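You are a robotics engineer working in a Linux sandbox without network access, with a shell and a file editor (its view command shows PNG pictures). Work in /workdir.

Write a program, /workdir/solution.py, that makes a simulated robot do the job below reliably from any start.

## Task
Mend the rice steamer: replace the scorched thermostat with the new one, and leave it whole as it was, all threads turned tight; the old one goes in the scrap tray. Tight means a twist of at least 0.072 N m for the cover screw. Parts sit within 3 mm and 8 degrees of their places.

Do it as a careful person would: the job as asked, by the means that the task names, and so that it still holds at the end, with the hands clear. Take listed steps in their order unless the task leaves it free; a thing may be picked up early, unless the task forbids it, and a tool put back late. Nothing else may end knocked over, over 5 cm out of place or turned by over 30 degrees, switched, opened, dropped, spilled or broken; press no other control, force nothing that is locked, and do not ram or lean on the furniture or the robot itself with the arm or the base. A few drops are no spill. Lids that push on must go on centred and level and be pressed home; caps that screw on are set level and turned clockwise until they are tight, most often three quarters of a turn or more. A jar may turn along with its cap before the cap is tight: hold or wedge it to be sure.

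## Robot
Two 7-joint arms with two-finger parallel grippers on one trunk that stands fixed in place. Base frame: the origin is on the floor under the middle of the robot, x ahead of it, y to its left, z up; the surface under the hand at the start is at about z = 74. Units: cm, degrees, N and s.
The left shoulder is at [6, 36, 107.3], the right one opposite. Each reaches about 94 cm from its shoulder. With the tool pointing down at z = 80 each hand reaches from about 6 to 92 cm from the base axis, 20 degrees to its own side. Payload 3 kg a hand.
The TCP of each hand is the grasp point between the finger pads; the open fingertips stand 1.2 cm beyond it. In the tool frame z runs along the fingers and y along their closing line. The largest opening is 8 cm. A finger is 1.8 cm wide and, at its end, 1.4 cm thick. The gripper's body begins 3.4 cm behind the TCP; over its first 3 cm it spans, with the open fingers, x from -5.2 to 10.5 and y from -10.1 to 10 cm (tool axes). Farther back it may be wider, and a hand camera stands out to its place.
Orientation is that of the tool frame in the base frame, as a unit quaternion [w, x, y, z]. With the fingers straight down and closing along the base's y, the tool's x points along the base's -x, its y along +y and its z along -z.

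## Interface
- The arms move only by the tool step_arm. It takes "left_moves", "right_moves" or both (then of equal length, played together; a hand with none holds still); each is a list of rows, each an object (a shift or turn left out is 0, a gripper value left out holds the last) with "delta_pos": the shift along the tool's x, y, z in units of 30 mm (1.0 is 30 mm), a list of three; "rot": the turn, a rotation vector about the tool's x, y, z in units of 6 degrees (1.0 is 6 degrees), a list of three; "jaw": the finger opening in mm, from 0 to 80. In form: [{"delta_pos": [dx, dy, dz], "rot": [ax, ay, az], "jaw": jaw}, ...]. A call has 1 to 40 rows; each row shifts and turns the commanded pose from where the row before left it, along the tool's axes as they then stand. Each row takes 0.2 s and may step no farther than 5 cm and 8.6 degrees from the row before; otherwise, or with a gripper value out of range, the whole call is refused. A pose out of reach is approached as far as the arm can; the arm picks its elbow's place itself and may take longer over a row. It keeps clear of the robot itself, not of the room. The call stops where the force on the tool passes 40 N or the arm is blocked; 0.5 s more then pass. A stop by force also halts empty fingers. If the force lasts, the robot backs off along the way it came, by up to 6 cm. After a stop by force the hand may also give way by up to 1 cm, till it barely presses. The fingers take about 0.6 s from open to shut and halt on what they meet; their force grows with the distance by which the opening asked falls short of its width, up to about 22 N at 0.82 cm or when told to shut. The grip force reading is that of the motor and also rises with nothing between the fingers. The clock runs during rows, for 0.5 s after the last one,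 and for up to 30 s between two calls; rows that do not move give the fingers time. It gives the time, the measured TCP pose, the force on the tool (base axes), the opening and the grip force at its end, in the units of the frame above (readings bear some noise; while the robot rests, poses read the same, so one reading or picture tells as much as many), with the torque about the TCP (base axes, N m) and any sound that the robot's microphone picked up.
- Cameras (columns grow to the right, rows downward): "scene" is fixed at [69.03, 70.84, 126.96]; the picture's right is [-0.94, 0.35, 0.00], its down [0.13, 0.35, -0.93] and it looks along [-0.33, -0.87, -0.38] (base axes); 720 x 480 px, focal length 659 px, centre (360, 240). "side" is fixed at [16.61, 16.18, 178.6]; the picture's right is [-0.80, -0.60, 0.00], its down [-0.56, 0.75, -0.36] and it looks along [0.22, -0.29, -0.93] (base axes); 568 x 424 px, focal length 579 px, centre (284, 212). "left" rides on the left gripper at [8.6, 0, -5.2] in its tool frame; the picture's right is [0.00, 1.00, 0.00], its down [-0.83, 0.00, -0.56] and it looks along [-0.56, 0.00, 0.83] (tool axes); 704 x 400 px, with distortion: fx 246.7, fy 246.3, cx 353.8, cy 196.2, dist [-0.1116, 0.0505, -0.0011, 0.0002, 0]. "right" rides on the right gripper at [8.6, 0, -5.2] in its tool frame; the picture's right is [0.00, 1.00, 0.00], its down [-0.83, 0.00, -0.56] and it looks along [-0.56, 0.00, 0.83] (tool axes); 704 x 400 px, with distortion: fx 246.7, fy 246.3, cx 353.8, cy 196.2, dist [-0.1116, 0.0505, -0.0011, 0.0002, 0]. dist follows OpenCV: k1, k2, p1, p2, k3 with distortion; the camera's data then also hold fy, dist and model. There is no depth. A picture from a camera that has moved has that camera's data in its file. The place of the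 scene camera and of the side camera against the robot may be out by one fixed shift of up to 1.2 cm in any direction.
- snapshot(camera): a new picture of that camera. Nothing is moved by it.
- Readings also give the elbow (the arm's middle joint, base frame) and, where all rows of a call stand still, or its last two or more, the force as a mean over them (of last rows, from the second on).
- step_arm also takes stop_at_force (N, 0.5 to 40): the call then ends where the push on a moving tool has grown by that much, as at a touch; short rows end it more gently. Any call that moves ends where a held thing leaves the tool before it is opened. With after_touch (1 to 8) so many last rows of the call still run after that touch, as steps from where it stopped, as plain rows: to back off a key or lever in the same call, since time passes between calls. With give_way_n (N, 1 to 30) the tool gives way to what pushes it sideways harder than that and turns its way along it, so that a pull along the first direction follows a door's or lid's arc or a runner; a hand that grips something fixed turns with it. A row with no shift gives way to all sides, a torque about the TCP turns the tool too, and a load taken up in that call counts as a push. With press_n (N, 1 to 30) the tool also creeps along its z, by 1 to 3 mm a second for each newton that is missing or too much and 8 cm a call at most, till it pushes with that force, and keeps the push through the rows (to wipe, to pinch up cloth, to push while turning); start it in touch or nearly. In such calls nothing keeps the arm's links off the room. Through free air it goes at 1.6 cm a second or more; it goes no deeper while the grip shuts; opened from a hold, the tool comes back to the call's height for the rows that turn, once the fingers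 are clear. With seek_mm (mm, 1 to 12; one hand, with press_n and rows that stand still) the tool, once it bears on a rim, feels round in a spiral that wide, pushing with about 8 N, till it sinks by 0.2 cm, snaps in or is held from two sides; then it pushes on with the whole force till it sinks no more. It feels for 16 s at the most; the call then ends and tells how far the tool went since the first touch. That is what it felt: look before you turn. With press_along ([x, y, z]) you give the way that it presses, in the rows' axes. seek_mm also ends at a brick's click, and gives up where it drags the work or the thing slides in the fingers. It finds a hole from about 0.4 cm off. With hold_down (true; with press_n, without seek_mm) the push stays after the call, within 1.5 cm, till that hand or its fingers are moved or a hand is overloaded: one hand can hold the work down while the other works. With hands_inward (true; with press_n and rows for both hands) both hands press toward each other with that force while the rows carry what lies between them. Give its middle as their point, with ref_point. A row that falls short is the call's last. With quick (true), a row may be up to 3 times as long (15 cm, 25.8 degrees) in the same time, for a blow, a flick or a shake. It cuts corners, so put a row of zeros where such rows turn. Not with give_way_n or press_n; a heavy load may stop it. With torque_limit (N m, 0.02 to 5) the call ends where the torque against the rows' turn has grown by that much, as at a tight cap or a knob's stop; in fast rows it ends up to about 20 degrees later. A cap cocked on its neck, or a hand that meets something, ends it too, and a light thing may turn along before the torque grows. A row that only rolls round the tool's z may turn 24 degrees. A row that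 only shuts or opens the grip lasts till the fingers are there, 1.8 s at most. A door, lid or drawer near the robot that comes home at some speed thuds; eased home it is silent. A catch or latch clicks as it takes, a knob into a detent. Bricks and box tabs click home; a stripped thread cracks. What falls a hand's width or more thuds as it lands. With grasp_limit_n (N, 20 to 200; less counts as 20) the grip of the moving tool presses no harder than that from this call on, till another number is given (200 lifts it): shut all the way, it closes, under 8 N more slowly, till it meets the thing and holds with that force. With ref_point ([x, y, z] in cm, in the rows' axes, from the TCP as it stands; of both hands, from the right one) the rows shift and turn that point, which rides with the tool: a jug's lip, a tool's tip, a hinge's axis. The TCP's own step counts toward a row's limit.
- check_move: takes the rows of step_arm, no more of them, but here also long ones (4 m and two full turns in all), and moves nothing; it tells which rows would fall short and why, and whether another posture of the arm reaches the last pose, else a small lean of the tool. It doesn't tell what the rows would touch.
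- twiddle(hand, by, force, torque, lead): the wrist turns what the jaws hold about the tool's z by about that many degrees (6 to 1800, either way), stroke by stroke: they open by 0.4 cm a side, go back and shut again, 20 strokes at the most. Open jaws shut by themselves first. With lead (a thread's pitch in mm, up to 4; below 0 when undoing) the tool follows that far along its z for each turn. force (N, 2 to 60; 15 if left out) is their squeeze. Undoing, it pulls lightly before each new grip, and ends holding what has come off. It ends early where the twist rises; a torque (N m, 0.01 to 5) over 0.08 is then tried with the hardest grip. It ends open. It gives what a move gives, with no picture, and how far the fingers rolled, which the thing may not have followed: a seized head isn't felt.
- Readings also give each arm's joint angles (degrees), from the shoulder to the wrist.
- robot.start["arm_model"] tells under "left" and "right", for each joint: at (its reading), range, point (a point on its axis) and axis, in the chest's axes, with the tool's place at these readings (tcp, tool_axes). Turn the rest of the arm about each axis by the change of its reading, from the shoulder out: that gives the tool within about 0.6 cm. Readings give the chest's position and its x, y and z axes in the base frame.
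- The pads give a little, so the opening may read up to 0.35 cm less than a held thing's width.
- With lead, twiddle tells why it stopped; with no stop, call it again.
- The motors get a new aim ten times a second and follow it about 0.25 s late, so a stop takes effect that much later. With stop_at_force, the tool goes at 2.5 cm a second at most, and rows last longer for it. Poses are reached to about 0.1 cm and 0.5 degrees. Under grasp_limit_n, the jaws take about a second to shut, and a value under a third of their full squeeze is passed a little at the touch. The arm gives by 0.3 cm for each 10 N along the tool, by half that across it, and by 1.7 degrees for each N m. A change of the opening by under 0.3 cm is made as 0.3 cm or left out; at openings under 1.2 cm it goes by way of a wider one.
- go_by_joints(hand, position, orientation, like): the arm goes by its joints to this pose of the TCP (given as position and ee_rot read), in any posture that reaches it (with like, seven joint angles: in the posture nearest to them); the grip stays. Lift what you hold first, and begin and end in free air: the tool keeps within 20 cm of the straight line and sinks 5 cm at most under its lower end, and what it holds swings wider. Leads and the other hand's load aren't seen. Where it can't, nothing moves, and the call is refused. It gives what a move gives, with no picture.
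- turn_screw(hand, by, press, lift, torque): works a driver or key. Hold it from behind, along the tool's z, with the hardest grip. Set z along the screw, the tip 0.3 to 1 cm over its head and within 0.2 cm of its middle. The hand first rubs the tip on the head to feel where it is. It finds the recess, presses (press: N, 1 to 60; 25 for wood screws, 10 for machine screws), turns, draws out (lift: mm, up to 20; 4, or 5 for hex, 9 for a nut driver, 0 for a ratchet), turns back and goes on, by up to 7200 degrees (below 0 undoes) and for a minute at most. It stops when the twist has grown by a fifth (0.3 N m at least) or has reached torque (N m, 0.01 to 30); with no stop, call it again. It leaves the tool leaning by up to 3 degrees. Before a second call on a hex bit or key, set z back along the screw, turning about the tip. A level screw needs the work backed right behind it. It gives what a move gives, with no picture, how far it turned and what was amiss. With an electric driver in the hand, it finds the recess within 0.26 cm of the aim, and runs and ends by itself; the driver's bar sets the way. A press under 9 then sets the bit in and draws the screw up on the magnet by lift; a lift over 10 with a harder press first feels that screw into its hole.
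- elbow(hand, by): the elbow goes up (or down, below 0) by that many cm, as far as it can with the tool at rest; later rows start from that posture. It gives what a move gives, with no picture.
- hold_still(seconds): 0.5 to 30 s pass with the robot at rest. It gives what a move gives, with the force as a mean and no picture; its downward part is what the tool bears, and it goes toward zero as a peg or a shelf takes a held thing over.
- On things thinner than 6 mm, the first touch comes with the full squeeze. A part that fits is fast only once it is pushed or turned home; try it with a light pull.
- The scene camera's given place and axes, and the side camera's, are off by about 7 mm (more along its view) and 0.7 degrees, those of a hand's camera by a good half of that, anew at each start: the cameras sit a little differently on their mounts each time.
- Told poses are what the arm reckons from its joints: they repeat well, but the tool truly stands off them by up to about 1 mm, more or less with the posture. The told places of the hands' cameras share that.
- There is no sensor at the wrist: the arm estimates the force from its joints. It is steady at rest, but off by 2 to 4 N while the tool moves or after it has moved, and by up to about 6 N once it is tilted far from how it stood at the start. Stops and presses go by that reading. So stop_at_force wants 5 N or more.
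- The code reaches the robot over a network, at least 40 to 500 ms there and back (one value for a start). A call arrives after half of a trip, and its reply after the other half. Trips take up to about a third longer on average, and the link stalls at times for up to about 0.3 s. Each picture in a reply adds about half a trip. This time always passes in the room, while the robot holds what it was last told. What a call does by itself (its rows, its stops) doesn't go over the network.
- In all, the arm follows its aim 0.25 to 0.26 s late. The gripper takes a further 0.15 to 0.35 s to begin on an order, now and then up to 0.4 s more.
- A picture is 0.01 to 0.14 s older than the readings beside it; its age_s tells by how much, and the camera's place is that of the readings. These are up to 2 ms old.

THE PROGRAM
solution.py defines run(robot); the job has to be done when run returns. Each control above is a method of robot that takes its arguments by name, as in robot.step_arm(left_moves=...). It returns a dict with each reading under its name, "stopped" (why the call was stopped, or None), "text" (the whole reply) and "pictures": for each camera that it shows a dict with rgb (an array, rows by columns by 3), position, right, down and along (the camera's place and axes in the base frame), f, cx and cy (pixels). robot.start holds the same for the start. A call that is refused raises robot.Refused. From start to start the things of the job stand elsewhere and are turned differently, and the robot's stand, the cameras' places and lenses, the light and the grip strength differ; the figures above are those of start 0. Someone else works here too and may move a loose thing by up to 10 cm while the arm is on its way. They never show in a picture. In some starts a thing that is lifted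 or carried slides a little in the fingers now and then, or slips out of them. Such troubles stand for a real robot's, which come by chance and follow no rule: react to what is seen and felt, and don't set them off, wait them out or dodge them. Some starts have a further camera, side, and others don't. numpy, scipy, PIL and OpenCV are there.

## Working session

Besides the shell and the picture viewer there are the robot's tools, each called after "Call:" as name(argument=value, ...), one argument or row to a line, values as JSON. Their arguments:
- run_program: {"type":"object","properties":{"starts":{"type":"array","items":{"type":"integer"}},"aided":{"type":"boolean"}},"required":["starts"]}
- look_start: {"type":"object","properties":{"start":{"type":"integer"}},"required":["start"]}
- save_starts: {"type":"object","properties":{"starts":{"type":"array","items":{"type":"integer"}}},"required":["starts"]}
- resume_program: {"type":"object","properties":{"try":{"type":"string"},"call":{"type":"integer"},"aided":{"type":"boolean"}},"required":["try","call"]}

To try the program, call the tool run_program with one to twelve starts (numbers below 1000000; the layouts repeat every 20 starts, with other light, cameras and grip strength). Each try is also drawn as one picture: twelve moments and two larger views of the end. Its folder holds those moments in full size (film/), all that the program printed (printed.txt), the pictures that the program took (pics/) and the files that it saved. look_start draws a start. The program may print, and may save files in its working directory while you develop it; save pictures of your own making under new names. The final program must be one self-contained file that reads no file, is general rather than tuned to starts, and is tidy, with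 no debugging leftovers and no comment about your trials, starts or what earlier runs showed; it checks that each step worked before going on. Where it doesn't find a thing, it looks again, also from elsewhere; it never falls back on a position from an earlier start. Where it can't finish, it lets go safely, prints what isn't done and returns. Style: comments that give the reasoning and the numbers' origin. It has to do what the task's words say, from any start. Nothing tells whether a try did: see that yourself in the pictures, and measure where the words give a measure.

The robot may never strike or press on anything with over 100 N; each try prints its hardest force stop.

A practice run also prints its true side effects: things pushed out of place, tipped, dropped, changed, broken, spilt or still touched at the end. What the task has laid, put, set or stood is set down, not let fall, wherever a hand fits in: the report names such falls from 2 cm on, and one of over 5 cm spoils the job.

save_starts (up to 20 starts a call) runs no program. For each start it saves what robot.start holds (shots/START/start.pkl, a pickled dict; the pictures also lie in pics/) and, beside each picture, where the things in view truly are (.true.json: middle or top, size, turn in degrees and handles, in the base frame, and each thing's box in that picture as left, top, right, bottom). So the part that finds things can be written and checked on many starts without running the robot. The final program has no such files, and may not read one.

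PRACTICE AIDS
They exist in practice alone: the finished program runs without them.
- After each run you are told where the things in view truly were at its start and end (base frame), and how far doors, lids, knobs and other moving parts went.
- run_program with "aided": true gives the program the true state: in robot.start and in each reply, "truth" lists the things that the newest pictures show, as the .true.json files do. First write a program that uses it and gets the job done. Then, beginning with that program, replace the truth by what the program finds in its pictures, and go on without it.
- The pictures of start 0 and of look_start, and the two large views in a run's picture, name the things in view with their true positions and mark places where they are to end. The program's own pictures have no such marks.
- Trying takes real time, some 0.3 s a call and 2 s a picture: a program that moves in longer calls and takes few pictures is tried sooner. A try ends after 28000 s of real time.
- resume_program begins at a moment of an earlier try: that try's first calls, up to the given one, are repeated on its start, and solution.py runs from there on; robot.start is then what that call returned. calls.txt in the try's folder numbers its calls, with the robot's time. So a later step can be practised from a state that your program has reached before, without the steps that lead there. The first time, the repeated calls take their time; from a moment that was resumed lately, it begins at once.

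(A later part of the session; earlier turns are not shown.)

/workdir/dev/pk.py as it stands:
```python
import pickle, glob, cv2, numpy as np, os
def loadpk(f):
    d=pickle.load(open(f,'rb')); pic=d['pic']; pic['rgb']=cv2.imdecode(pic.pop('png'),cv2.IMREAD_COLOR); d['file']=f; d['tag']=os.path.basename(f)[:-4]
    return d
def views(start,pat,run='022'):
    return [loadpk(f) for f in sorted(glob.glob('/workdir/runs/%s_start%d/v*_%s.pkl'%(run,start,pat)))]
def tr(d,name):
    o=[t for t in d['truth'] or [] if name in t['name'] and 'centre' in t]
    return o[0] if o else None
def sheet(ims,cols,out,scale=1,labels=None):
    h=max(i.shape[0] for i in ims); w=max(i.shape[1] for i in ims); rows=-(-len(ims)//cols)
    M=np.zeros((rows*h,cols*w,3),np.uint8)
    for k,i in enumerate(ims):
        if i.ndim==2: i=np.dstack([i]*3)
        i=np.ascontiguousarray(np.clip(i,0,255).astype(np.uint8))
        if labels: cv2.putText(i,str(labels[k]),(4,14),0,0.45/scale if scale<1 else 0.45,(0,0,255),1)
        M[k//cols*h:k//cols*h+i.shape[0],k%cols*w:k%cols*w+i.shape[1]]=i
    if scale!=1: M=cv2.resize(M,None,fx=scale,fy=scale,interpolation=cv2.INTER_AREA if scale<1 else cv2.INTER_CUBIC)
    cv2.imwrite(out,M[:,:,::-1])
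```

```bash
cd /workdir && cat src/things.py && cat src/arm.py
```

```text
# ---------------------------------------------------------------- the things
# Sizes were taken off pictures. Each thing has its own axes, with z up as it rests.
def rounded(half_x, half_y, corner, heights):
    return np.vstack([drum(corner, heights, x * (half_x - corner), y * (half_y - corner), 16)
                      for x in (-1, 1) for y in (-1, 1)])


def barrel(stations, radii, squareness=2.0):
    """A body along x whose cross-section is a circle, or a rounded square."""
    a = np.arange(32) * np.pi / 16
    section = np.column_stack([np.cos(a), np.sin(a)])
    section /= norm(section, squareness, axis=1, keepdims=True)
    return np.vstack([np.column_stack([np.full(32, x), r * section]) for x, r in zip(stations, radii)])


# Open steamer: origin in the middle of its rim, the lever's pivot post toward -x. The pieces are
# the rim, the heating plate, the screw posts with their holes, and the guide pins.
RIM = 14.6
SCREWS = np.array([[0.0, 7.6, 0.0], [0.0, -7.6, 0.0]])
STEAMER = [Piece(drum(8.78, 0.0, sides=96), DARK),
           Piece(drum(9.22, 0.0, sides=96), -DARK, False, 0.3),
           Piece(drum(6.62, -4.1, sides=96), -DARK, False, 0.3),
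           *(Piece(drum(0.65, 0.0, x, y), -DARK, False, 3.0) for x, y, _ in SCREWS),
           *(Piece(drum(0.22, 0.0, x, y), DARK, False, 2.0) for x, y, _ in SCREWS),
           *(Piece(drum(0.5, -0.05, -s, s), -DARK, False, 2.0) for s in (5.4, -5.4))]

# Cover: origin in the middle of its top face. Disc, knob, vent slots and feet.
KNOB = 1.5
COVER = [Piece(drum(9.2, (0.0, -0.3), sides=96), DARK),
         Piece(drum(2.05, (0.0, KNOB)), UNSEEN, True),
         *(Piece(block((3.0, 4.9), (0.0,), (0.0,)) @ turn("z", a), STREAK) for a in range(0, 360, 15)),
         *(Piece(drum((0.8, 0.78), (0.0, 1.32), s * x, s * y), DARK, True, 0.5)
           for x, y in ((-7.2, 2.02), (-6.22, -4.2)) for s in (1, -1))]

# Lever: origin in the middle of its underside, the hole for the thermostat's stem toward +x.
LEVER = [Piece(rounded(4.71, 0.9, 0.4, (0.0, 0.23)), YELLOW),
         Piece(block((-2.25, 1.4), (-0.27, 0.27), (0.2, 1.2)), UNSEEN, True),
         *(Piece(drum(0.26, 0.1, x), -YELLOW, False, 2.0) for x in (-3.68, 3.3))]

# Thermostats and spring: origin in the middle of the underside. The new thermostat mirrors what
# is round it, but for its flat top, which is greyer than wood, and its green collar.
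STEM = Piece(drum(0.28, (2.2, 3.9)), UNSEEN, True)
NEW = [Piece(drum(1.9, 1.8), -1.3 * YELLOW, False, 0.5), Piece(drum(0.97, (1.8, 2.1)), LEAF, True), STEM]
OLD = [Piece(drum(1.9, (0.8, 1.8)), DARK), Piece(drum(0.97, (1.8, 2.1)), GREEN, True, 0.5), STEM]
SPRING = [Piece(drum(1.2, (0.0, 1.2)), UNSEEN)]

# Driver: origin at the tip, which points along +x. Butt, grip, collar, shaft and blackened tip.
DRIVER = [Piece(barrel((-9.49, -9.29, -9.01, -8.56), (0.4, 1.09, 1.47, 1.6), 2.65), YELLOW, True),
          Piece(barrel((-8.56, -7.3, -6.34, -5.4), (1.6, 1.62, 1.54, 1.25), 2.65), DARK, True),
          Piece(barrel((-5.4, -4.48, -4.35), (1.25, 1.3, 1.23), 2.65), YELLOW, True),
          Piece(barrel((-4.35, -1.52), (0.27, 0.27)), UNSEEN, True),
          Piece(barrel((-1.52, -0.38, 0.0), (0.27, 0.27, 0.08)), DARK, True, 2.0)]

# The scrap tray, and the two battens that keep the cover's captive screws off the board.
TRAY = [Piece(rounded(6.5, 5.5, 1.2, (0.0, 2.8)), -GREEN)]
BATTENS = [Piece(block((-5.5, 5.5), (y - 0.45, y + 0.45), (0.0, 0.9)), 2 * DARK) for y in (-5.5, 5.5)]

# What a hand must keep clear of, in the steamer's axes: its body, switch panel and handles.
BULK = [drum(9.3, 1.8), block((-11.4, -8.0), (-3.6, 3.6), (0.0,)), block((-2.8, 2.8), (-11.3, 11.3), (-9.0,))]

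# A grip: the tool's pose in the thing's axes, the steps in which it may be turned about the
# thing's z, the opening on the way in, the thing's width, and the opening to ask for.
# Fingertips reach 1.2 cm past the TCP; the heights keep them just off what lies below.
Grip = namedtuple("Grip", "tool step jaw width ask", defaults=(0.0,))
ROUND = 15
BY_KNOB = Grip(pose((0, 0, 1.4), DOWN), ROUND, 5.6, 3.93)
BY_RIB = Grip(pose((-0.2, 0, 1.55), DOWN), 180, 1.6, 0.53)
BY_COILS = Grip(pose((0, 0, 1.37), DOWN), ROUND, 3.2, 2.36, 1.9)
BY_BODY = Grip(pose((0, 0, 2.2), DOWN), ROUND, 4.8, 3.68)
BY_SHAFT = Grip(pose((-1.85, 0, 0.44), turn("x", 180)), 360, 2.6, 0.53)
BY_HANDLE = Grip(pose((-7.4, 0, 0), turn("x", -90) @ turn("y", 90)), 360, 5.0, 3.1)


class Thing:
    """Something on the board, and the pose T in which it was last seen.

    period: the turn after which it looks the same. sure: the share of its outline that must lie
    on edges for it to count as found. rest: how it lies on the board. seat: its pose in the
    steamer."""

    def __init__(self, name, shape, period, sure, grip=None, rest=pose(), seat=None):
        self.name, self.shape, self.period, self.sure = name, shape, period, sure
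        self.grip, self.rest, self.seat = grip, rest, seat
        self.T = None

    @property
    def p(self):
        return self.T[:3, 3]

    @property
    def cloud(self):
        return np.vstack([piece.cloud for piece in self.shape])


# ---------------------------------------------------------------- moving
SAFE = 22.0  # TCP height at which fingers and small loads pass over the steamer
HIGH = 27.0  # the same with the driver hanging from the hand
STILL = [{}, {}]  # the arm follows 0.25 s late and creeps a little longer


class Arm:
    def __init__(self, robot, side):
        self.robot, self.side, self.reply = robot, side, robot.start
        model = robot.start["arm_model"][side]
        self.wrist_range = np.array(model["range"][6], float) + [12, -12]
        self.wrist_sense = np.sign(np.dot(model["axis"][6], model["tool_axes"][2]))
        self.shoulder = np.array(model["point"][0][:2])
        self.floor = 75.2  # the table at about 74 and the board on it; a touch refines this
        self.seat = inv(self.T) @ self.lens_pose(robot.start["pictures"][side])
        self.mount = np.zeros(6)
        self.load = self.hold = self.held_by = None  # the held thing, its pose in the tool, the grip

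    def read(self, name):
        return np.array(self.reply[f"{self.side}_{name}"], float)

    @property
    def T(self):
        R = Rotation.from_quat(np.roll(self.read("ee_rot"), -1)).as_matrix()
        return pose(self.read("position") - self.floor * UP, R)

    @property
    def p(self):
        return self.T[:3, 3]

    @property
    def yaw(self):
        return heading(-self.T[:3, 0])

    @property
    def gap(self):
        return float(self.read("opening"))

    def lens_pose(self, picture):
        axes = np.column_stack([picture[k] for k in ("right", "down", "along")])
        return pose(picture["position"] - self.floor * UP, axes)

    def look(self):
        picture = self.robot.snapshot(camera=self.side)["pictures"][self.side]
        return View(picture, self.lens_pose(picture) @ inv(self.seat), self.seat, self.mount, self.gap)

    def roll_room(self, target=None):
        """How far the wrist can roll about the tool's z, here or over a target: (least, most)."""
        room = np.sort((self.wrist_range - self.read("joint angles")[6]) * self.wrist_sense)
        if target is not None:
            room -= heading(target[:2] - self.shoulder) - heading(self.p[:2] - self.shoulder)
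        return room.tolist()

    @staticmethod
    def roll_rows(angle, pace=22.0):
        n = int(abs(angle) / pace) + 1
        return [{"rot": [0, 0, angle / n / 6]} for _ in range(n)]

    @staticmethod
    def line_rows(A, B, pace=4.0):
        shift, spin = B[:3, 3] - A[:3, 3], rotvec(A[:3, :3].T @ B[:3, :3])
        n = int(max(norm(shift) / pace, norm(spin) / 8.0)) + 1
        return [{"delta_pos": (shift @ A[:3, :3] @ rotmat(spin * k / n) / n / 3).tolist(),
                 "rot": (spin / n / 6).tolist()} for k in range(n)]

    def play(self, rows, **options):
        """Runs the rows, and returns why they were stopped, if they were."""
        for i in range(0, len(rows), 40):
            self.reply = self.robot.step_arm(**{self.side + "_moves": rows[i:i + 40]}, **options)
            if self.load and self.gap < self.held_by.width - 0.3:
                raise Mishap(f"the {self.unload().name} slipped out of the fingers")
            if self.reply["stopped"]:
                break
        return self.reply["stopped"]

    def go(self, rows, goal, **options):
        if self.play(rows + STILL, **options) or not near(self.T, goal, 0.8, 4.0):
            raise Mishap(f"the {self.side} hand was stopped on its way")

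    def move(self, goal, pace=4.0, **options):
        self.go(self.line_rows(self.T, goal, pace), goal, **options)

    def settle(self, goal, tries=2):
        """Takes out the millimetre by which a move misses its end."""
        for _ in range(tries):
            if not near(self.T, goal, 0.04, 0.35):
                self.move(goal)

    def travel(self, goal, jaw=None, height=SAFE):
        """Up, round by the way for which the wrist has room, across and down."""
        start, end = self.T, goal[:3, 3]
        rel = start[:3, :3].T @ goal[:3, :3]
        roll = heading([rel[0, 0] + rel[1, 1], rel[1, 0] - rel[0, 1]])
        least, most = self.roll_room(end)
        roll = min((roll, roll - 360, roll + 360), key=lambda r: max(least - r, r - most, 0) + abs(r) / 1e3)
        if abs(roll) < 20 and norm((end - self.p)[:2]) < 2.0:
            height = max(self.p[2], end[2])
        top, over = (raised(T, max(height - T[2, 3], 0)) for T in (start, goal))
        rows = self.line_rows(start, top)
        if abs(roll) >= 20:
            rows += self.roll_rows(roll)
            top = top @ pose(R=turn("z", roll))
        rows += self.line_rows(top, over) + self.line_rows(over, goal)
        if jaw is not None:
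            rows[0]["jaw"] = 10.0 * jaw
        self.go(rows, goal)

    def park(self):
        """Out to the arm's own side. Nearer to the trunk, the elbow would meet the wall behind."""
        goal = pose((50, 44 if self.side == "left" else -36, 28), down(self.yaw))
        if not near(self.T, goal, 2.0, 5.0):
            self.travel(goal, height=HIGH)

    def touch(self, goal):
        """Creeps toward the goal at 1 cm/s. True if it met something on the way. The force
        reading can stop a move in free air, so a touch must come twice in the same place."""
        for _ in range(6):
            before = self.p
            if not self.play(self.line_rows(self.T, goal, 0.2) + STILL, stop_at_force=5.0):
                return False
            if norm(self.p - before) < 0.15:
                break
        return True

    def jaws(self, width):
        self.play([{"jaw": 10.0 * width}, {}])

    def grasp(self, thing, grip, goal):
        """Goes in along the fingers to the goal, and takes hold."""
        start = self.T
        try:
            self.move(goal @ pose(-2.5 * UP), stop_at_force=12.0)
            self.settle(goal @ pose(-2.5 * UP), 1)
            self.move(goal, 0.5, stop_at_force=8.0)
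            self.settle(goal, 1)
            self.jaws(grip.ask)
            if abs(self.gap - grip.width) > 0.25:
                raise Mishap(f"the fingers did not close on the {thing.name}")
        except Mishap:
            self.jaws(grip.jaw)
            self.move(start, 2.0)
            raise
        # The pads centre the thing between them; along the other axes any miss stays.
        miss = carry(inv(self.T), goal[:3, 3]) * [1, 0, 1]
        self.load, self.hold, self.held_by = thing, pose(miss) @ inv(goal) @ thing.T, grip

    def unload(self):
        thing, self.load = self.load, None
        thing.T = self.T @ self.hold
        return thing

    def release(self, back):
        """Opens and draws back along the fingers."""
        self.unload()
        self.jaws(self.held_by.jaw)
        self.move(self.T @ pose(-back * UP), 2.0)
```

```bash
cd /workdir && sed -n 1,330p src/job.py
```

```text
# ---------------------------------------------------------------- the job
HOVER = 5.5  # from this far above a grip the camera sees the whole thing, past the fingers
SLANT = turn("y", 25) @ DOWN  # with the hand like this its camera looks almost straight down
LEVEL = (1, 1, 0, 0, 0, 5)  # how a thing on a known level may differ from where it was expected
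SLIP = (0.4, 0.1, 0.4, 1, 8, 2)  # how a thing may shift between the pads: mostly along them

# The driver changes hands above the steamer, slanted so that both wrists lean to their own side.
MEETING = pose((45, 0, 31), turn("x", 45) @ down(90)) @ inv(BY_SHAFT.tool)

# The lowest corners of the gripper's body, wrist and camera, in the tool frame.
HAND = np.vstack([block((-3.2, 3.2), np.linspace(-10.1, 10.1, 9), (-3.4,)), drum(5.3, -5.0, sides=12),
                  block((7.0, 10.5), (-2.5, 2.5), (-3.4,))])

# Shifts and turns with which a part feels for its seat. The fits leave about 1 mm of play.
FEELERS = [np.array([x, y, 0, 0, 0, yaw]) for x, y, yaw in (
    (0, 0, 0), (0.12, 0, 0), (-0.12, 0, 0), (0, 0.12, 0), (0, -0.12, 0), (0, 0, 0.8), (0, 0, -0.8),
    (0.27, 0, 0), (-0.27, 0, 0))]


class Stuck(Mishap):
    """What was to be lifted is held fast."""


def persist(step, *args):
    """Every step starts from what the hands hold and see, so it can simply be begun again."""
    for _ in range(3):
        try:
            return step(*args)
        except Mishap as mishap:
            print(f"Trying again: {mishap}.")
    return step(*args)


def lean(axis):
    return np.degrees(np.arccos(min(abs(axis[2]), 1.0)))


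class Job:
    def __init__(self, robot):
        self.left, self.right = Arm(robot, "left"), Arm(robot, "right")
        self.steamer = Thing("steamer", STEAMER, 180, 0.55)
        self.cover = Thing("cover", COVER, 180, 0.45, BY_KNOB, pose(1.3 * UP), pose(0.3 * UP))
        self.lever = Thing("lever", LEVER, 360, 0.55, BY_RIB, seat=pose((-3.3, 0, -1.6)))
        self.spring = Thing("spring", SPRING, ROUND, 0.5, BY_COILS, seat=pose(-2.8 * UP))
        self.old = Thing("old thermostat", OLD, ROUND, 0.4, BY_BODY, pose(0.4 * UP), pose(-4.6 * UP))
        self.new = Thing("new thermostat", NEW, ROUND, 0.55, BY_BODY, seat=pose(-4.6 * UP))
        self.driver = Thing("screwdriver", DRIVER, 360, 0.5, BY_SHAFT, pose(0.75 * UP, turn("y", 7)))
        self.tray = Thing("scrap tray", TRAY, 180, 0.55)
        self.battens = Thing("cover rest", BATTENS, 180, 0.65)
        self.site = None  # the spot on the board under the steamer's middle
        self.driver_place = None  # where the driver was taken from

    # ------------------------------------------------------------ finding things
    def spot(self, arm, thing, radius):
        """One picture: is the thing where it was last seen, or within the radius of there?"""
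        view = arm.look()
        if arm.load:
            view.hide(arm.load.shape, view.tool @ arm.hold)
        give = np.multiply(LEVEL, [1, 1, 1, 1, 1, thing.period != ROUND])
        if thing is self.cover:
            give = (1, 1, 0.7, 3, 3, 5)  # it may lie half off its rest
        T, support = refit(view, thing.shape, thing.T, give, thing.sure)
        if support < 0.85:
            yaws = [0] if thing.period == ROUND else range(-thing.period // 2, thing.period // 2, 5)
            fits = (fit([view], thing.shape, guess, give)[:2] for guess in search(view, thing.shape, thing.T, radius, yaws))
            other, better = max(fits, key=lambda result: result[1])
            if better > support + 0.05:
                T, support = other, better
        if support >= thing.sure:
            thing.T = T
        return support >= thing.sure

    def find(self, arm, thing, radius=13.0):
        """Looks from where the hand is and then, if need be, from other places."""
        if self.spot(arm, thing, radius):
            return
        for shift in ((6, 0), (9, -9), (9, 9), (15, 0)):
            arm.travel(pose(at(thing.p[:2] + shift, 28), SLANT), height=HIGH)
            if self.spot(arm, thing, radius + 5):
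                return
        raise Trouble(f"the {thing.name} cannot be found")

    def hover(self, arm, thing, plan):
        """Goes over plan(), a tool pose that depends on where the thing is, until a look from
        there agrees. Things may have been moved while the hand was on its way."""
        self.make_way(arm)
        for _ in range(4):
            arm.travel(raised(plan(), HOVER))
            self.find(arm, thing)
            if near(arm.T, raised(plan(), HOVER), 1.0, 20.0):
                return plan()
        raise Mishap(f"the {thing.name} is not seen twice in the same place")

    def resting(self, thing):
        """The thing's pose once it has come to rest below where it was last seen."""
        inside = thing.seat is not None and norm((thing.p - self.steamer.p)[:2]) < 9.0
        base = pose((RIM + thing.seat[2, 3]) * UP) if inside else thing.rest
        return pose(at(thing.p, 0), turn("z", heading(thing.T[:3, 0]))) @ base

    # ------------------------------------------------------------ finding room
    def make_way(self, arm):
        (self.left if arm is self.right else self.right).park()

    def room(self, points, but):
        """The least distance from the points to anything that stands on the board, but one."""
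        clouds = [carry(self.steamer.T, cloud) for cloud in BULK]
        clouds += [carry(thing.T, thing.cloud) for thing in (self.cover, self.lever, self.new, self.driver, self.tray)
                   if thing is not but and thing.T is not None and thing.p[2] < 5.0]
        # The leaflet stands behind the board's far edge and leans away from it.
        gaps = [np.min(self.site[0] + 15.0 + 0.45 * points[:, 2] - points[:, 0])]
        for cloud in clouds:
            hull, top = cv2.convexHull(cloud[:, :2].astype(np.float32)), cloud[:, 2].max()
            gaps += [max(-cv2.pointPolygonTest(hull, (x, y), True), z - top) for x, y, z in points]
        return min(gaps)

    def roomiest(self, goals, thing):
        """Of these tool poses, the least turned one that leaves the hand 1.5 cm all round."""
        reach = thing.grip.jaw / 2 + 1.4
        hand = np.vstack([HAND, block((-0.9, 0.9), (-reach, reach), (1.2,))])
        return max(goals, key=lambda T: min(self.room(carry(T, hand), thing), 1.5) - abs(heading(-T[:3, 0])) / 200)

    def free_spot(self, arm):
        """The tool pose that puts the load on the emptiest part of the arm's half of the board."""
        side = 1 if arm is self.left else -1
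        points = np.vstack([HAND, carry(arm.hold, arm.load.cloud[::8])])
        goals = [pose(self.site + (x, side * y, 0)) @ arm.load.rest @ inv(arm.hold)
                 for x in range(-11, 8, 2) for y in range(16, 33, 2)]
        return max(goals, key=lambda T: min(self.room(carry(T, points), arm.load), 3.0) + abs(T[1, 3] - self.site[1]) / 10)

    # ------------------------------------------------------------ taking and putting
    def pick(self, arm, thing):
        if arm.load is thing:
            return
        self.make_way(arm)
        arm.jaws(thing.grip.jaw)
        thing.T = self.resting(thing)
        goal = self.hover(arm, thing, lambda: self.roomiest(
            [T @ thing.grip.tool for T in spins(thing.T, thing.grip.step)], thing))
        self.lift(arm, thing, goal)

    def lift(self, arm, thing, goal):
        """Grips the thing and tries it with a short lift before taking it away."""
        arm.grasp(thing, thing.grip, goal)
        start, force = arm.T, arm.read("wrist_force")[2]
        arm.play(arm.line_rows(start, raised(start, 0.8), 0.3) + STILL)
        # Two rough gauges of the pull: the arm's own estimate, and its sag of 0.03 cm a newton.
        pull = (force - arm.read("wrist_force")[2] + (start[2, 3] + 0.8 - arm.p[2]) / 0.03) / 2
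        if pull > 4.0:
            arm.move(start, 0.3)
            arm.release(HOVER)
            raise Stuck(f"the {thing.name} does not come free")
        arm.move(raised(start, 3.0), 1.0)

    def set_down(self, arm, goal):
        """Lowers the load by touch, from 2.5 cm up: one that has swung in the fingers hangs low."""
        self.make_way(arm)
        arm.travel(raised(goal, 2.5))
        for _ in range(3):
            if not arm.touch(raised(goal, -1.5)):
                raise Mishap(f"there is nothing under the {arm.load.name}")
            if arm.p[2] < goal[2, 3] + 0.4:
                break
        thing = arm.load
        arm.release(HOVER)
        thing.T = self.resting(thing)

    def set_aside(self, arm):
        """Puts the load down on the board, from where it can be gripped afresh."""
        if arm.load is self.cover:
            goal = self.roomiest([T @ self.cover.rest @ inv(arm.hold) for T in spins(self.battens.T, 180)], self.cover)
        elif arm.load is self.driver:
            goal = self.driver_place @ inv(arm.hold)
        else:
            goal = self.free_spot(arm)
        self.set_down(arm, goal)

    def check_hold(self, arm, doubt):
        """Looks how the load sits in the fingers. Changes under `doubt` are the fit's own noise."""
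        view, thing = arm.look(), arm.load
        T, support = refit(view, moved(thing.shape, arm.hold), view.tool, SLIP)
        hold = inv(view.tool) @ T @ arm.hold
        if support < 0.45 or lean(hold[:3, 2]) > 5.0:
            self.set_aside(arm)
            raise Mishap(f"the {thing.name} has swung in the fingers")
        if np.abs(carry(hold, thing.cloud) - carry(arm.hold, thing.cloud)).max() > doubt:
            arm.hold = hold

    def seat_goal(self, thing, hold):
        return self.roomiest([T @ inv(hold) for T in spins(self.steamer.T @ thing.seat, thing.period)], thing)

    def feel_in(self, arm):
        """Lowers the load into its seat. On a pin or a rim it stands 0.7 cm high or more."""
        seat = self.seat_goal(arm.load, arm.hold) @ arm.hold
        arm.move(raised(seat @ inv(arm.hold), 2.5))
        for feeler in FEELERS:
            goal = seat @ nudge(feeler) @ inv(arm.hold)
            arm.move(raised(goal, 1.3), 0.5)
            arm.settle(raised(goal, 1.3))
            if arm.touch(raised(goal, -0.5)) and arm.p[2] < goal[2, 3] + 0.35:
                return True
        return False

    def seat(self, arm):
        thing = arm.load
        if not self.feel_in(arm):
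            self.set_aside(arm)
            raise Mishap(f"the {thing.name} does not go into its seat")
        arm.release(HOVER)
        view, placed = arm.look(), self.resting(thing)
        thing.T, support, _ = fit([view], thing.shape, placed, (0.3, 0.3, 0, 0, 0, 2))
        if support < 0.3 or not near(thing.T, placed, 0.35, 4.0):
            raise Mishap(f"the {thing.name} has not stayed in its seat")

    # ------------------------------------------------------------ the driver
    def hand_over(self, giver, taker, grip):
        """The driver lies flat but must be held from behind, so it goes by way of both hands."""
        giver.travel(MEETING @ inv(giver.hold), height=HIGH)
        taker.travel(MEETING @ grip.tool @ pose(-7.5 * UP), grip.jaw, HIGH)
        T, support = refit(taker.look(), moved(DRIVER, giver.hold), giver.T, SLIP)
        if support < 0.5:
            taker.park()
            if giver is self.right:
                self.set_aside(giver)
            raise Mishap("the screwdriver is not seen in the other hand")
        self.driver.T = T @ giver.hold
        taker.grasp(self.driver, grip, self.driver.T @ grip.tool)
        giver.release(8.0)
        giver.park()

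    def fetch_driver(self):
        if self.left.load is self.driver:
            return
        self.pick(self.right, self.driver)
        if self.driver_place is None:
            self.driver_place = self.driver.T
        self.hand_over(self.right, self.left, BY_HANDLE)

    def return_driver(self):
        if self.left.load is self.driver:
            self.hand_over(self.left, self.right, BY_SHAFT)
        self.pick(self.right, self.driver)
        self.set_aside(self.right)
        self.find(self.right, self.driver)
        if not near(self.driver.T, self.driver_place, 2.0, 15.0):
            raise Mishap("the screwdriver has rolled off its place")
        self.driver_place = None

    def over_screw(self, point, tip, height):
        """The upright tool pose that sets the tip this high over a point of the cover."""
        return raised(pose(carry(self.cover.T, point), down(self.left.yaw)) @ pose(-tip), height)

    def gauge_driver(self, screw):
        """Measures the driver in the left hand. Its black tip shows only against the light
        board, and how far it sticks out is felt on the cover, next to the screw."""
        left = self.left
        left.travel(pose(self.site + (-3, 14, HIGH), DOWN), height=HIGH)
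        view = left.look()
        T, support = refit(view, moved(DRIVER, left.hold), view.tool, (0.4, 0.1, 0.4, 1, 8, 0))
        left.hold = inv(view.tool) @ T @ left.hold
        if support < 0.5 or lean(left.hold[:3, 0]) > 6.0:
            self.return_driver()
            raise Mishap("the screwdriver sits askew in the fingers")
        self.find(left, self.cover)
        self.cover.T = self.resting(self.cover)
        left.travel(self.over_screw(0.8 * screw, left.hold[:3, 3], 1.5), height=HIGH)
        if not left.touch(raised(left.T, -2.5)):
            raise Mishap("the screwdriver's tip did not meet the cover")
        left.hold[2, 3] = left.p[2] - self.cover.p[2]
        left.hold = inv(view.tool) @ fit([view], DRIVER, view.tool @ left.hold, (0, 0.3, 0.3, 0, 3, 3))[0]
        left.move(self.over_screw(0.8 * screw, left.hold[:3, 3], 1.3))
        left.move(self.over_screw(screw, left.hold[:3, 3], 1.3))

    def aim(self, screw):
        """Sets the tip over the screw, from one picture of both the driver and the cover: the
        one settles in the fingers and the other creeps with the steamer. Returns the tip."""
        left, view = self.left, self.left.look()
        T, held, _ = fit([view], DRIVER, view.tool @ left.hold, (0, 0.1, 0.1, 0, 1, 1), 5.0)
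        view.hide(DRIVER, T)
        cover, seen = refit(view, COVER, self.cover.T, LEVEL)
        if min(held, seen) < 0.4:
            left.move(raised(left.T, 2.0))
            raise Mishap("the screwdriver or the cover has shifted")
        self.cover.T, tip = cover, carry(inv(view.tool), T[:3, 3])
        goal = self.over_screw(screw, tip, max(carry(left.T, tip)[2] - cover[2, 3] - 0.3, 0.7))
        left.move(goal)
        left.settle(goal, 1)
        return tip

    def stroke(self, screw, sense, press, limit):
        """Three quarters of a turn (sense 1 tightens); the first is slow, to let the tip drop into
        the cross. The driver can swing between the pads, so with its tip in the screw the hand
        first moves over till it stands upright. Returns the tip, and whether the twist passed
        the limit."""
        left, tip = self.left, self.aim(screw)
        rest = min(abs(left.roll_room()[sense > 0]), 273.0) - 90.0
        rows = [{}] + STILL + [{"delta_pos": [tip[0] / 6, 0, 0]}] * 2
        rows += left.roll_rows(sense * 90.0, 9.1) + left.roll_rows(sense * rest, 17.0)
        tip[0] = 0.0
        return tip, left.play(rows, press_n=press, torque_limit=limit, ref_point=tip.tolist())

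    def depth(self, tip):
        """The tip's height over the cover: near 0.05 in a screw that is home, 0.5 in a free one."""
        return carry(self.left.T, tip)[2] - self.cover.p[2]

    def draw_out(self, sense):
        """Eases the tip off the flanks, where it would cling, lifts it, and winds the wrist back
        by whole quarter turns, so that the tip meets the cross in step again."""
        left = self.left
        back = 90.0 * ((abs(left.roll_room()[sense < 0]) + 5.0) // 90.0)
        rows = left.roll_rows(-sense * 3.0) + [{}, {"delta_pos": [0, 0, -0.28]}, {}]
        left.play(rows + left.roll_rows(-sense * back) + STILL)

    def begin_screw(self, screw, sense):
        self.fetch_driver()
        self.gauge_driver(screw)
        self.left.play(self.left.roll_rows(self.left.roll_room()[sense < 0]) + STILL)

    def undo(self, screw, least=9):
        """The thread is under six turns long, or eight strokes, and the head rises 0.4 cm. The
        screw stays captive in the cover; once free it wobbles, so the press is eased."""
        self.begin_screw(screw, -1)
        depth = 0.0
        for count in range(1, least + 5):
            tip, _ = self.stroke(screw, -1, 8.0 if depth < 0.35 else 6.0, 0.45)
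            depth = self.depth(tip)
            self.draw_out(-1)
            if count >= least and depth > 0.38:
                break
```

```bash
cd /workdir && sed -n '331,700p' src/job.py; cat dev/hooks.py; cat build.sh
```

```text
    def feels_tight(self, tip):
        """Turns on in small steps. The twist reading strays by up to 0.3 N m, so 0.4 is asked
        for: that is well over 0.072, and short of the 0.7 at which the steamer turns along."""
        left, gap, twists = self.left, self.left.gap, []
        while len(twists) < 15 and left.roll_room()[1] > 0:
            left.play(left.roll_rows(6.0) + STILL, press_n=8.0, ref_point=tip.tolist())
            twists.append(left.read("torque")[2])
            # A weak grip gives first: the square handle then begins to prise the fingers open.
            if sum(twists[-3:]) > 3 * 0.4 or left.gap > gap + 0.08:
                return True
        return False

    def tighten(self, screw):
        self.begin_screw(screw, 1)
        for _ in range(16):
            tip, stopped = self.stroke(screw, 1, 8.0, 0.35)
            tight, depth = stopped and self.feels_tight(tip), self.depth(tip)
            self.draw_out(1)
            if tight and depth < 0.25:
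                return
            if tight:
                self.undo(screw, 3)
                raise Mishap("a screw binds before it is home")
        raise Mishap("a screw does not come tight")

    # ------------------------------------------------------------ the steps
    def find_steamer(self):
        self.left.park()
        self.right.travel(pose((43, -6, 35), SLANT), height=HIGH)
        self.cover.T = pose((52, 5, RIM + 0.3))  # the search starts in the middle of the hands' reach
        self.find(self.right, self.cover, 25.0)

    def calibrate(self, arm):
        """Feels the height of the cover's knob, then finds how the hand's camera truly sits: only
        the right mount makes views of the cover from all sides agree."""
        self.make_way(arm)
        arm.jaws(0.0)
        knob = RIM + 0.3 + KNOB + 1.1  # the fingertips reach 1.2 past the TCP, and give a little
        goal = self.hover(arm, self.cover, lambda: pose(at(self.cover.p, knob), DOWN))
        if not arm.touch(raised(goal, -3.0)):
            raise Mishap("the fingers did not meet the cover's knob")
        arm.floor += arm.p[2] - knob
        sign, views = 1 if arm is self.right else -1, []
        for yaw, z, aside in ((0, 22, 0), (0, 28, -9), (90, 28, 8), (90, 22, 0), (180, 22, 0), (180, 28, 9)):
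            arm.travel(pose(at(self.cover.p, z), down(sign * yaw)) @ pose((0, sign * aside, 0)), 8.0)
            views.append(arm.look())
        T = pose(at(self.cover.p, RIM + 0.3), turn("z", heading(self.cover.T[:3, 0])))
        T = fit(views, COVER[:1], T, (1, 1, 0, 0, 0, 0), 12.0, [0.5] * 6)[0]
        T, support, mount = fit(views, COVER, T, (1, 1, 0, 0, 0, 3), 4.0, [0.5] * 6)
        arm.travel(pose(at(self.cover.p, HIGH), DOWN))
        if support < 0.6:
            raise Mishap("the views of the cover do not agree")
        self.cover.T, self.steamer.T, arm.mount = T, T @ inv(self.cover.seat), mount

    def survey(self, arm, *things):
        """Finds the things on the arm's own half of the board."""
        self.site = at(self.steamer.p, 0)
        half = self.site + (-3, 20 if arm is self.left else -20, 0)
        arm.travel(pose(half + (6, 0, 28), SLANT))
        for thing in things:
            thing.T = pose(half) @ thing.rest
            self.find(arm, thing, 20.0)

    def take_off_cover(self):
        try:
            self.pick(self.left, self.cover)
        except Stuck:
            for screw in SCREWS:
                persist(self.undo, screw, 3)
            persist(self.return_driver)
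            raise
        if self.cover.p[2] > RIM:
            self.steamer.T = self.resting(self.cover) @ inv(self.cover.seat)
        self.set_aside(self.left)
        self.find(self.left, self.cover)
        for thing in (self.lever, self.old):
            thing.T = self.steamer.T @ thing.seat

    def take_out_lever(self):
        self.pick(self.right, self.lever)
        self.set_aside(self.right)
        self.find(self.right, self.lever)

    def take_out_spring(self):
        """The spring is too fine to see, but sits round the thermostat's collar. It would roll
        off the board, so the left hand keeps it."""
        left, spring = self.left, self.spring
        self.make_way(left)
        left.jaws(BY_COILS.jaw)
        goal = self.hover(left, self.steamer, lambda: self.seat_goal(spring, inv(BY_COILS.tool)))
        spring.T = goal @ inv(BY_COILS.tool)
        self.lift(left, spring, goal)

    def scrap_old(self):
        right, old = self.right, self.old
        self.pick(right, old)
        goal = self.hover(right, self.tray, lambda: self.roomiest(
            [T @ inv(right.hold) for T in spins(self.tray.T @ old.rest, ROUND)], old))
        self.set_down(right, goal)
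        self.find(right, old)
        if norm((old.p - self.tray.p)[:2]) > 3.5:
            raise Mishap("the old thermostat is not in the tray")

    def put_in(self, thing):
        right = self.right
        self.pick(right, thing)
        self.hover(right, self.steamer, lambda: self.seat_goal(thing, right.hold))
        if thing is self.lever:
            self.check_hold(right, 0.3)
        self.seat(right)

    def put_back_spring(self):
        left, spring = self.left, self.spring
        if left.load is not spring:
            self.take_out_spring()
        self.hover(left, self.steamer, lambda: self.seat_goal(spring, left.hold))
        self.feel_in(left)
        left.release(3.0)
        # A second pinch, across the first, centres it round the collar and shows that it stands.
        spring.T = self.steamer.T @ spring.seat
        goal = spring.T @ pose(R=turn("z", -90)) @ BY_COILS.tool
        left.travel(raised(goal, HOVER))
        left.grasp(spring, BY_COILS, goal)
        left.release(HOVER)

    def put_back_cover(self):
        """The cover hides the steamer from the hand that carries it, so that is measured first."""
        left, cover = self.left, self.cover
        if left.load is not cover:
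            self.hover(left, self.steamer, lambda: self.steamer.T @ cover.seat @ BY_KNOB.tool)
            self.pick(left, cover)
        left.travel(raised(self.seat_goal(cover, left.hold), HOVER))
        self.check_hold(left, 0.0)
        self.seat(left)

    def clear_hands(self):
        """Puts down whatever is still held, and takes both hands away."""
        for arm in (self.left, self.right):
            try:
                if arm.load is self.driver:
                    self.return_driver()
                elif arm.load:
                    self.set_aside(arm)
                arm.park()
            except (Trouble, arm.robot.Refused) as trouble:
                print(f"The {arm.side} hand is not clear: {trouble}.")


def run(robot):
    job = Job(robot)
    steps = [("find the steamer", job.find_steamer),
             ("gauge the left camera", job.calibrate, job.left),
             ("find the cover's rest", job.survey, job.left, job.battens),
             ("gauge the right camera", job.calibrate, job.right),
             ("find the tool and the parts", job.survey, job.right, job.driver, job.tray, job.new),
             ("undo the first screw", job.undo, SCREWS[0]),
             ("undo the second screw", job.undo, SCREWS[1]),
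             ("lay the screwdriver down", job.return_driver),
             ("take off the cover", job.take_off_cover),
             ("take out the lever", job.take_out_lever),
             ("take out the spring", job.take_out_spring),
             ("put the old thermostat in the tray", job.scrap_old),
             ("seat the new thermostat", job.put_in, job.new),
             ("put back the spring", job.put_back_spring),
             ("put back the lever", job.put_in, job.lever),
             ("put back the cover", job.put_back_cover),
             ("tighten the first screw", job.tighten, SCREWS[0]),
             ("tighten the second screw", job.tighten, SCREWS[1]),
             ("put back the screwdriver", job.return_driver)]
    try:
        while steps:
            persist(*steps[0][1:])
            steps.pop(0)
        print("The steamer is mended.")
    except (Trouble, robot.Refused) as trouble:
        print(f"Stopped: {trouble}. Not done: {'; '.join(step[0] for step in steps)}.")
    job.clear_hands()


# ======== development hooks: logging only ========
import pickle, sys, time, traceback, builtins
np.set_printoptions(precision=2, suppress=True, linewidth=250)
_log = open('log.txt', 'w'); _S = {'t': 0, 'n': 0, 'truth': {}, 'tag': '', 'job': None, 'elbow': 99}
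def L(*a):
    builtins.print('%5.0f' % _S['t'], *a, file=_log); _log.flush()
def print(*a):
    L('PRINT', *a); builtins.print(*a)
KEYS = {'steamer': 'upturned', 'cover': 'bottom cover', 'lever': 'lever', 'spring': 'spring', 'old thermostat': 'scorched', 'new thermostat': 'new th', 'screwdriver': 'driver', 'scrap tray': 'scrap tray'}
def _note(r):
    if 'time_s' in r: _S['t'] = r['time_s']
    _S['now'] = [t for t in r.get('truth') or [] if 'centre' in t]
def _tr(key): return [t for t in _S.get('now', []) if key in t['name']]
def _show(*keys): return ' ; '.join('%s %s y%s t%s' % (k[:6], t['centre'], t['yaw'], t['tilt']) for k in keys for t in _tr(k))
def _P(T): return '%s y%.1f l%.1f' % (T[:3, 3], heading(T[:3, 0]), lean(T[:3, 2]))
def _who():
    return '/'.join([f.name for f in traceback.extract_stack()[:-2] if not f.name.startswith(('_', '<')) and f.name not in ('persist', 'run', 'go', 'play', 'look', 'refit')][-3:])
_play = Arm.play
def _play2(self, rows, **o):
    try: return _play(self, rows, **o)
    finally:
        r = self.reply; _note(r); e = self.read('elbow')[0]; _S['elbow'] = min(_S['elbow'], e)
        keys = [KEYS[self.load.name]] if self.load and self.load.name != 'screwdriver' else ['screw'] if 'press_n' in o else []
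        L('   ', self.side[0], _who(), 'n%d' % len(rows), self.p, 'y%.1f' % self.yaw, 'F', self.read('wrist_force'), 'Tz', self.read('torque')[2], 'gap', self.gap, 'J7', self.read('joint angles')[6], 'ELBOW %.0f' % e if e < -2 else '', _show(*keys), ('STOP ' + r['stopped'][8:16] + r['stopped'].split(':', 1)[-1][:40]) if r['stopped'] else '', 'SOUND ' + str([v for k, v in r.items() if 'sound' in k or 'heard' in k]) if any('sound' in k or 'heard' in k for k in r) else '')
        if not _S.get('keys'): _S['keys'] = 1; L(list(r), r['text'])
Arm.play = _play2
def _look(self):
    r = self.robot.snapshot(camera=self.side); _note(r); picture = r['pictures'][self.side]
    v = View(picture, self.lens_pose(picture) @ inv(self.seat), self.seat, self.mount, self.gap)
    _S['n'] += 1; pic = dict(picture); pic['png'] = cv2.imencode('.png', pic.pop('rgb'))[1]; job = _S['job']
    tag = 'v%03d_%s_%s_%s' % (_S['n'], self.side[0], _S['tag'], _who().split('/')[-1])
    pickle.dump({'pic': pic, 'side': self.side, 'tool': v.tool, 'seat': self.seat, 'mount': self.mount, 'gap': self.gap, 'floor': self.floor, 'hold': self.hold, 'load': self.load and self.load.name, 'truth': r.get('truth'),
                 'things': {k: t.T for k, t in vars(job).items() if isinstance(t, Thing)}}, open(tag + '.pkl', 'wb'))
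    L('   LOOK', tag, 'drift %.3f' % norm(v.tool[:3, 3] - self.p))
    return v
Arm.look = _look
_fit = fit
def fit(views, shape, T, give, *a):
    out = _fit(views, shape, T, give, *a); w = _who()
    if 'spot' not in w: L('   FIT', w, _P(out[0]), 'q %.2f' % out[1], 'd', (inv(T) @ out[0])[:3, 3], rotvec((inv(T) @ out[0])[:3, :3]), out[2] if len(views) > 1 else '')
    else: _S.setdefault('qs', []).append(round(float(out[1]), 2))
    return out
_spot = Job.spot
def _spot2(self, arm, thing, radius):
    T0 = thing.T; _S['qs'] = []; t = time.process_time(); ok = _spot(self, arm, thing, radius)
    L('  SPOT' if ok else '  MISS', thing.name, _P(thing.T), 'moved %.2f' % norm(thing.p - T0[:3, 3]), _S['qs'], '%.1fs' % (time.process_time() - t), _show(KEYS.get(thing.name, '?')))
    return ok
Job.spot = _spot2
_aim = Job.aim
def _aim2(self, screw):
    tip = _aim(self, screw); L('  AIM tip', tip, 'screw', carry(self.cover.T, screw), 'cover yaw %.1f' % heading(self.cover.T[:3, 0])); return tip
Job.aim = _aim2
_depth = Job.depth
def _depth2(self, tip):
    d = _depth(self, tip); L('  DEPTH %.2f' % d); return d
Job.depth = _depth2
_persist = persist
def persist(step, *args):
    _S['job'] = step.__self__; _S['tag'] = step.__name__.replace('_', '-')
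    L('STEP', step.__name__, [getattr(a, 'name', getattr(a, 'side', a)) for a in args], 'floors', step.__self__.left.floor, step.__self__.right.floor)
    return _persist(step, *args)
_run = run
def run(robot):
    _note(robot.start)
    try: _run(robot)
    except Exception:
        L(traceback.format_exc()); builtins.print(traceback.format_exc()[-900:])
    L('END elbow', _S['elbow'])
#!/bin/sh
cd /workdir && cat src/head.py src/see.py src/things.py src/arm.py src/job.py > solution.py
for f in "$@"; do cat dev/$f.py >> solution.py; done
python3 -m py_compile solution.py && rm -rf __pycache__ && wc -l solution.py
```

```bash
cd /workdir && ls runs | tail -30; cat dev/turns.py; cat dev/brief.py; cat dev/e2.py | head -60; ls runs/026_start10 | head -20; ls runs/026_start10 | wc -l
```

```text
022_start10
022_start14
022_start18
022_start2
022_start3
022_start4
022_start5
022_start6
022_start7
022_start8
022_start9
023_start2
023_start9
024_start2
024_start7
025_start2
025_start5
025_start7
026_start1
026_start10
026_start11
026_start12
026_start13
026_start3
026_start4
026_start5
026_start6
026_start7
026_start8
026_start9
import sys,glob,re,numpy as np
run=sys.argv[1]
for d in sorted(glob.glob('/workdir/runs/%s_start*'%run),key=lambda s:int(s.split('start')[1])):
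    o=d.split('start')[1]; last={}; key=None
    for l in open(d+'/log.txt'):
        if 'STEP undo' in l or 'STEP tighten' in l: o+='\n   '+l.split()[2][0]+('1' if '-7.6' not in l else '2')+':'; i=0 if '-7.6' not in l else 1; sg=1 if 'undo' in l else -1
        if re.search(r'/stroke n|feels_tight n',l):
            S=re.findall(r'screw \[([-\d.]+), ([-\d.]+), ([-\d.]+)\] y([-\d.]+) t(\d+)',l); S=sorted([list(map(float,s)) for s in S if float(s[2])<92],key=lambda s:-s[1])
            if len(S)<2: o+=' ?'; continue
            if '/stroke n' in l: o+=' %d%s'%((sg*(S[i][3]-last.get(i,-90))+20)%360-20,'!' if 'STOP' in l else '')
            last={0:S[0][3],1:S[1][3]}
    print(o.replace('\n   ',' |'))
import sys,glob,re,numpy as np
run=sys.argv[1]
for d in sorted(glob.glob('/workdir/runs/%s_start*'%run),key=lambda s:int(s.split('start')[1])):
    try: L=open(d+'/log.txt').read().split('\n')
    except Exception: continue
    print('==',d.split('/')[-1],[l for l in L if ' END ' in l])
    q={}
    for l in L:
        m=re.search(r'SPOT (.*?) \[.*moved ([\d.]+) \[(.*?)\]',l)
        if m:
            v=max(map(float,m[3].split(','))); q[m[1]]=min(q.get(m[1],1),v)
            if float(m[2])>1.3 and int(l[:5])>115: print('  MOVED',l[:110])
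        m=re.search(r'FIT \S*?(\w+) \[.* q ([\d.]+)',l)
        if m and not (m[1]=='calibrate' and float(m[2])<0.3): q['f_'+m[1]]=min(q.get('f_'+m[1],1),float(m[2]))
        if 'MISS' in l or ('PRINT' in l and 'mended' not in l) or 'SOUND' in l or 'Error' in l: print('  ',l[:170])
    print('  q',' '.join('%s %.2f'%(k[:8],v) for k,v in q.items()))
    if len(sys.argv)>2:
        o=''
        for l in L:
            if 'STEP undo' in l or 'STEP tighten' in l: o+=' |'
            if 'DEPTH' in l: o+=' %d'%round(100*float(l.split()[-1]))
        print('  d',o)
        print('  tipx max %.2f'%max([abs(float(re.search(r'tip \[ ?(\S+)',l)[1])) for l in L if 'AIM' in l] or [0]),'touches',sum('feel_in/touch' in l for l in L),'tight',sum('feels_tight' in l for l in L))
import sys; sys.path.insert(0,'/workdir/dev')
from pk import *
for f in ('head','see','things','arm','job'): exec(open('/workdir/src/%s.py'%f).read())
np.set_printoptions(precision=2,suppress=True,linewidth=200)
def get(run,s,pat):
    D=[loadpk(f) for f in sorted(glob.glob('/workdir/runs/%s_start%d/%s.pkl'%(run,s,pat)))]
    for d in D: d['v']=View(d['pic'],d['tool'],d['seat'],d['mount'],d['gap'])
    return D
def draw(v,thing,T,scale=2,crop=None,reach=2.5,mask=False,centre=None):
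    im=cv2.resize(np.clip(v.rgb,0,255).astype(np.uint8),None,fx=scale,fy=scale,interpolation=cv2.INTER_CUBIC)
    if mask:
        m=cv2.resize(v.clear,None,fx=scale,fy=scale,interpolation=cv2.INTER_NEAREST); im[m==0]=im[m==0]*[1,0.6,1]
    P=np.zeros((0,2))
    if thing is not None:
        pts,n,uv,trust,w=v.edges(thing,T,reach); P=v.pixels(carry(T,pts)) if len(pts) else P
        for a,b,t in zip(P,uv,trust):
            ok=t>0.5 and np.linalg.norm(a-b)<1
            q=np.round((a+0.5)*scale-0.5).astype(int); cv2.circle(im,tuple(map(int,q)),1 if scale>2 else 0,(0,255,255) if ok else (255,0,255),-1)
    if crop:
        c=(v.pixels(centre) if centre is not None else v.pixels(T[:3,3]) if not len(P) else (P.min(0)+P.max(0))/2)*scale; w,h=crop
        im=cv2.getRectSubPix(im,(int(w*scale),int(h*scale)),(float(round(c[0])),float(round(c[1]))))
    return im
def top(v,c,half,cell,grid=1):
    g,im,ok=v.from_above(np.array(c,float),half,cell); im=np.clip(im,0,255).astype(np.uint8)[::-1].copy(); n=im.shape[0]
    if grid:
        for x in np.arange(-int(half/grid)*grid,half,grid):
            for y in np.arange(-int(half/grid)*grid,half,grid):
                cv2.circle(im,(int(round((x+half)/cell)),n-1-int(round((y+half)/cell))),2 if abs(x)<1e-6 or abs(y)<1e-6 else 1,(0,255,255),-1)
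    return im
import pickle
MOUNTS=pickle.load(open('/workdir/dev/mounts.pkl','rb'))
def old(s,pat,floor=75.2):
    D=views(s,pat,'022')
    for d in D:
        pic=d['pic']; tool=pose(d['p']-floor*UP,d['R']); lens=pose(pic['position']-floor*UP,np.column_stack([pic[k] for k in('right','down','along')]))
        d['tool']=tool; d['seat']=inv(tool)@lens; d['mount']=np.array(MOUNTS[s,d['side'][0]][0]); d['v']=View(pic,tool,d['seat'],d['mount'],d['gap'])
    return D
calls.txt
film
film.png
log.txt
pics
printed.txt
solution.py
v001_r_find-steamer_spot.pkl
v002_l_calibrate_spot.pkl
v003_l_calibrate_calibrate.pkl
v004_l_calibrate_calibrate.pkl
v005_l_calibrate_calibrate.pkl
v006_l_calibrate_calibrate.pkl
v007_l_calibrate_calibrate.pkl
v008_l_calibrate_calibrate.pkl
v009_l_survey_spot.pkl
v010_r_calibrate_spot.pkl
v011_r_calibrate_calibrate.pkl
v012_r_calibrate_calibrate.pkl
v013_r_calibrate_calibrate.pkl
111
```

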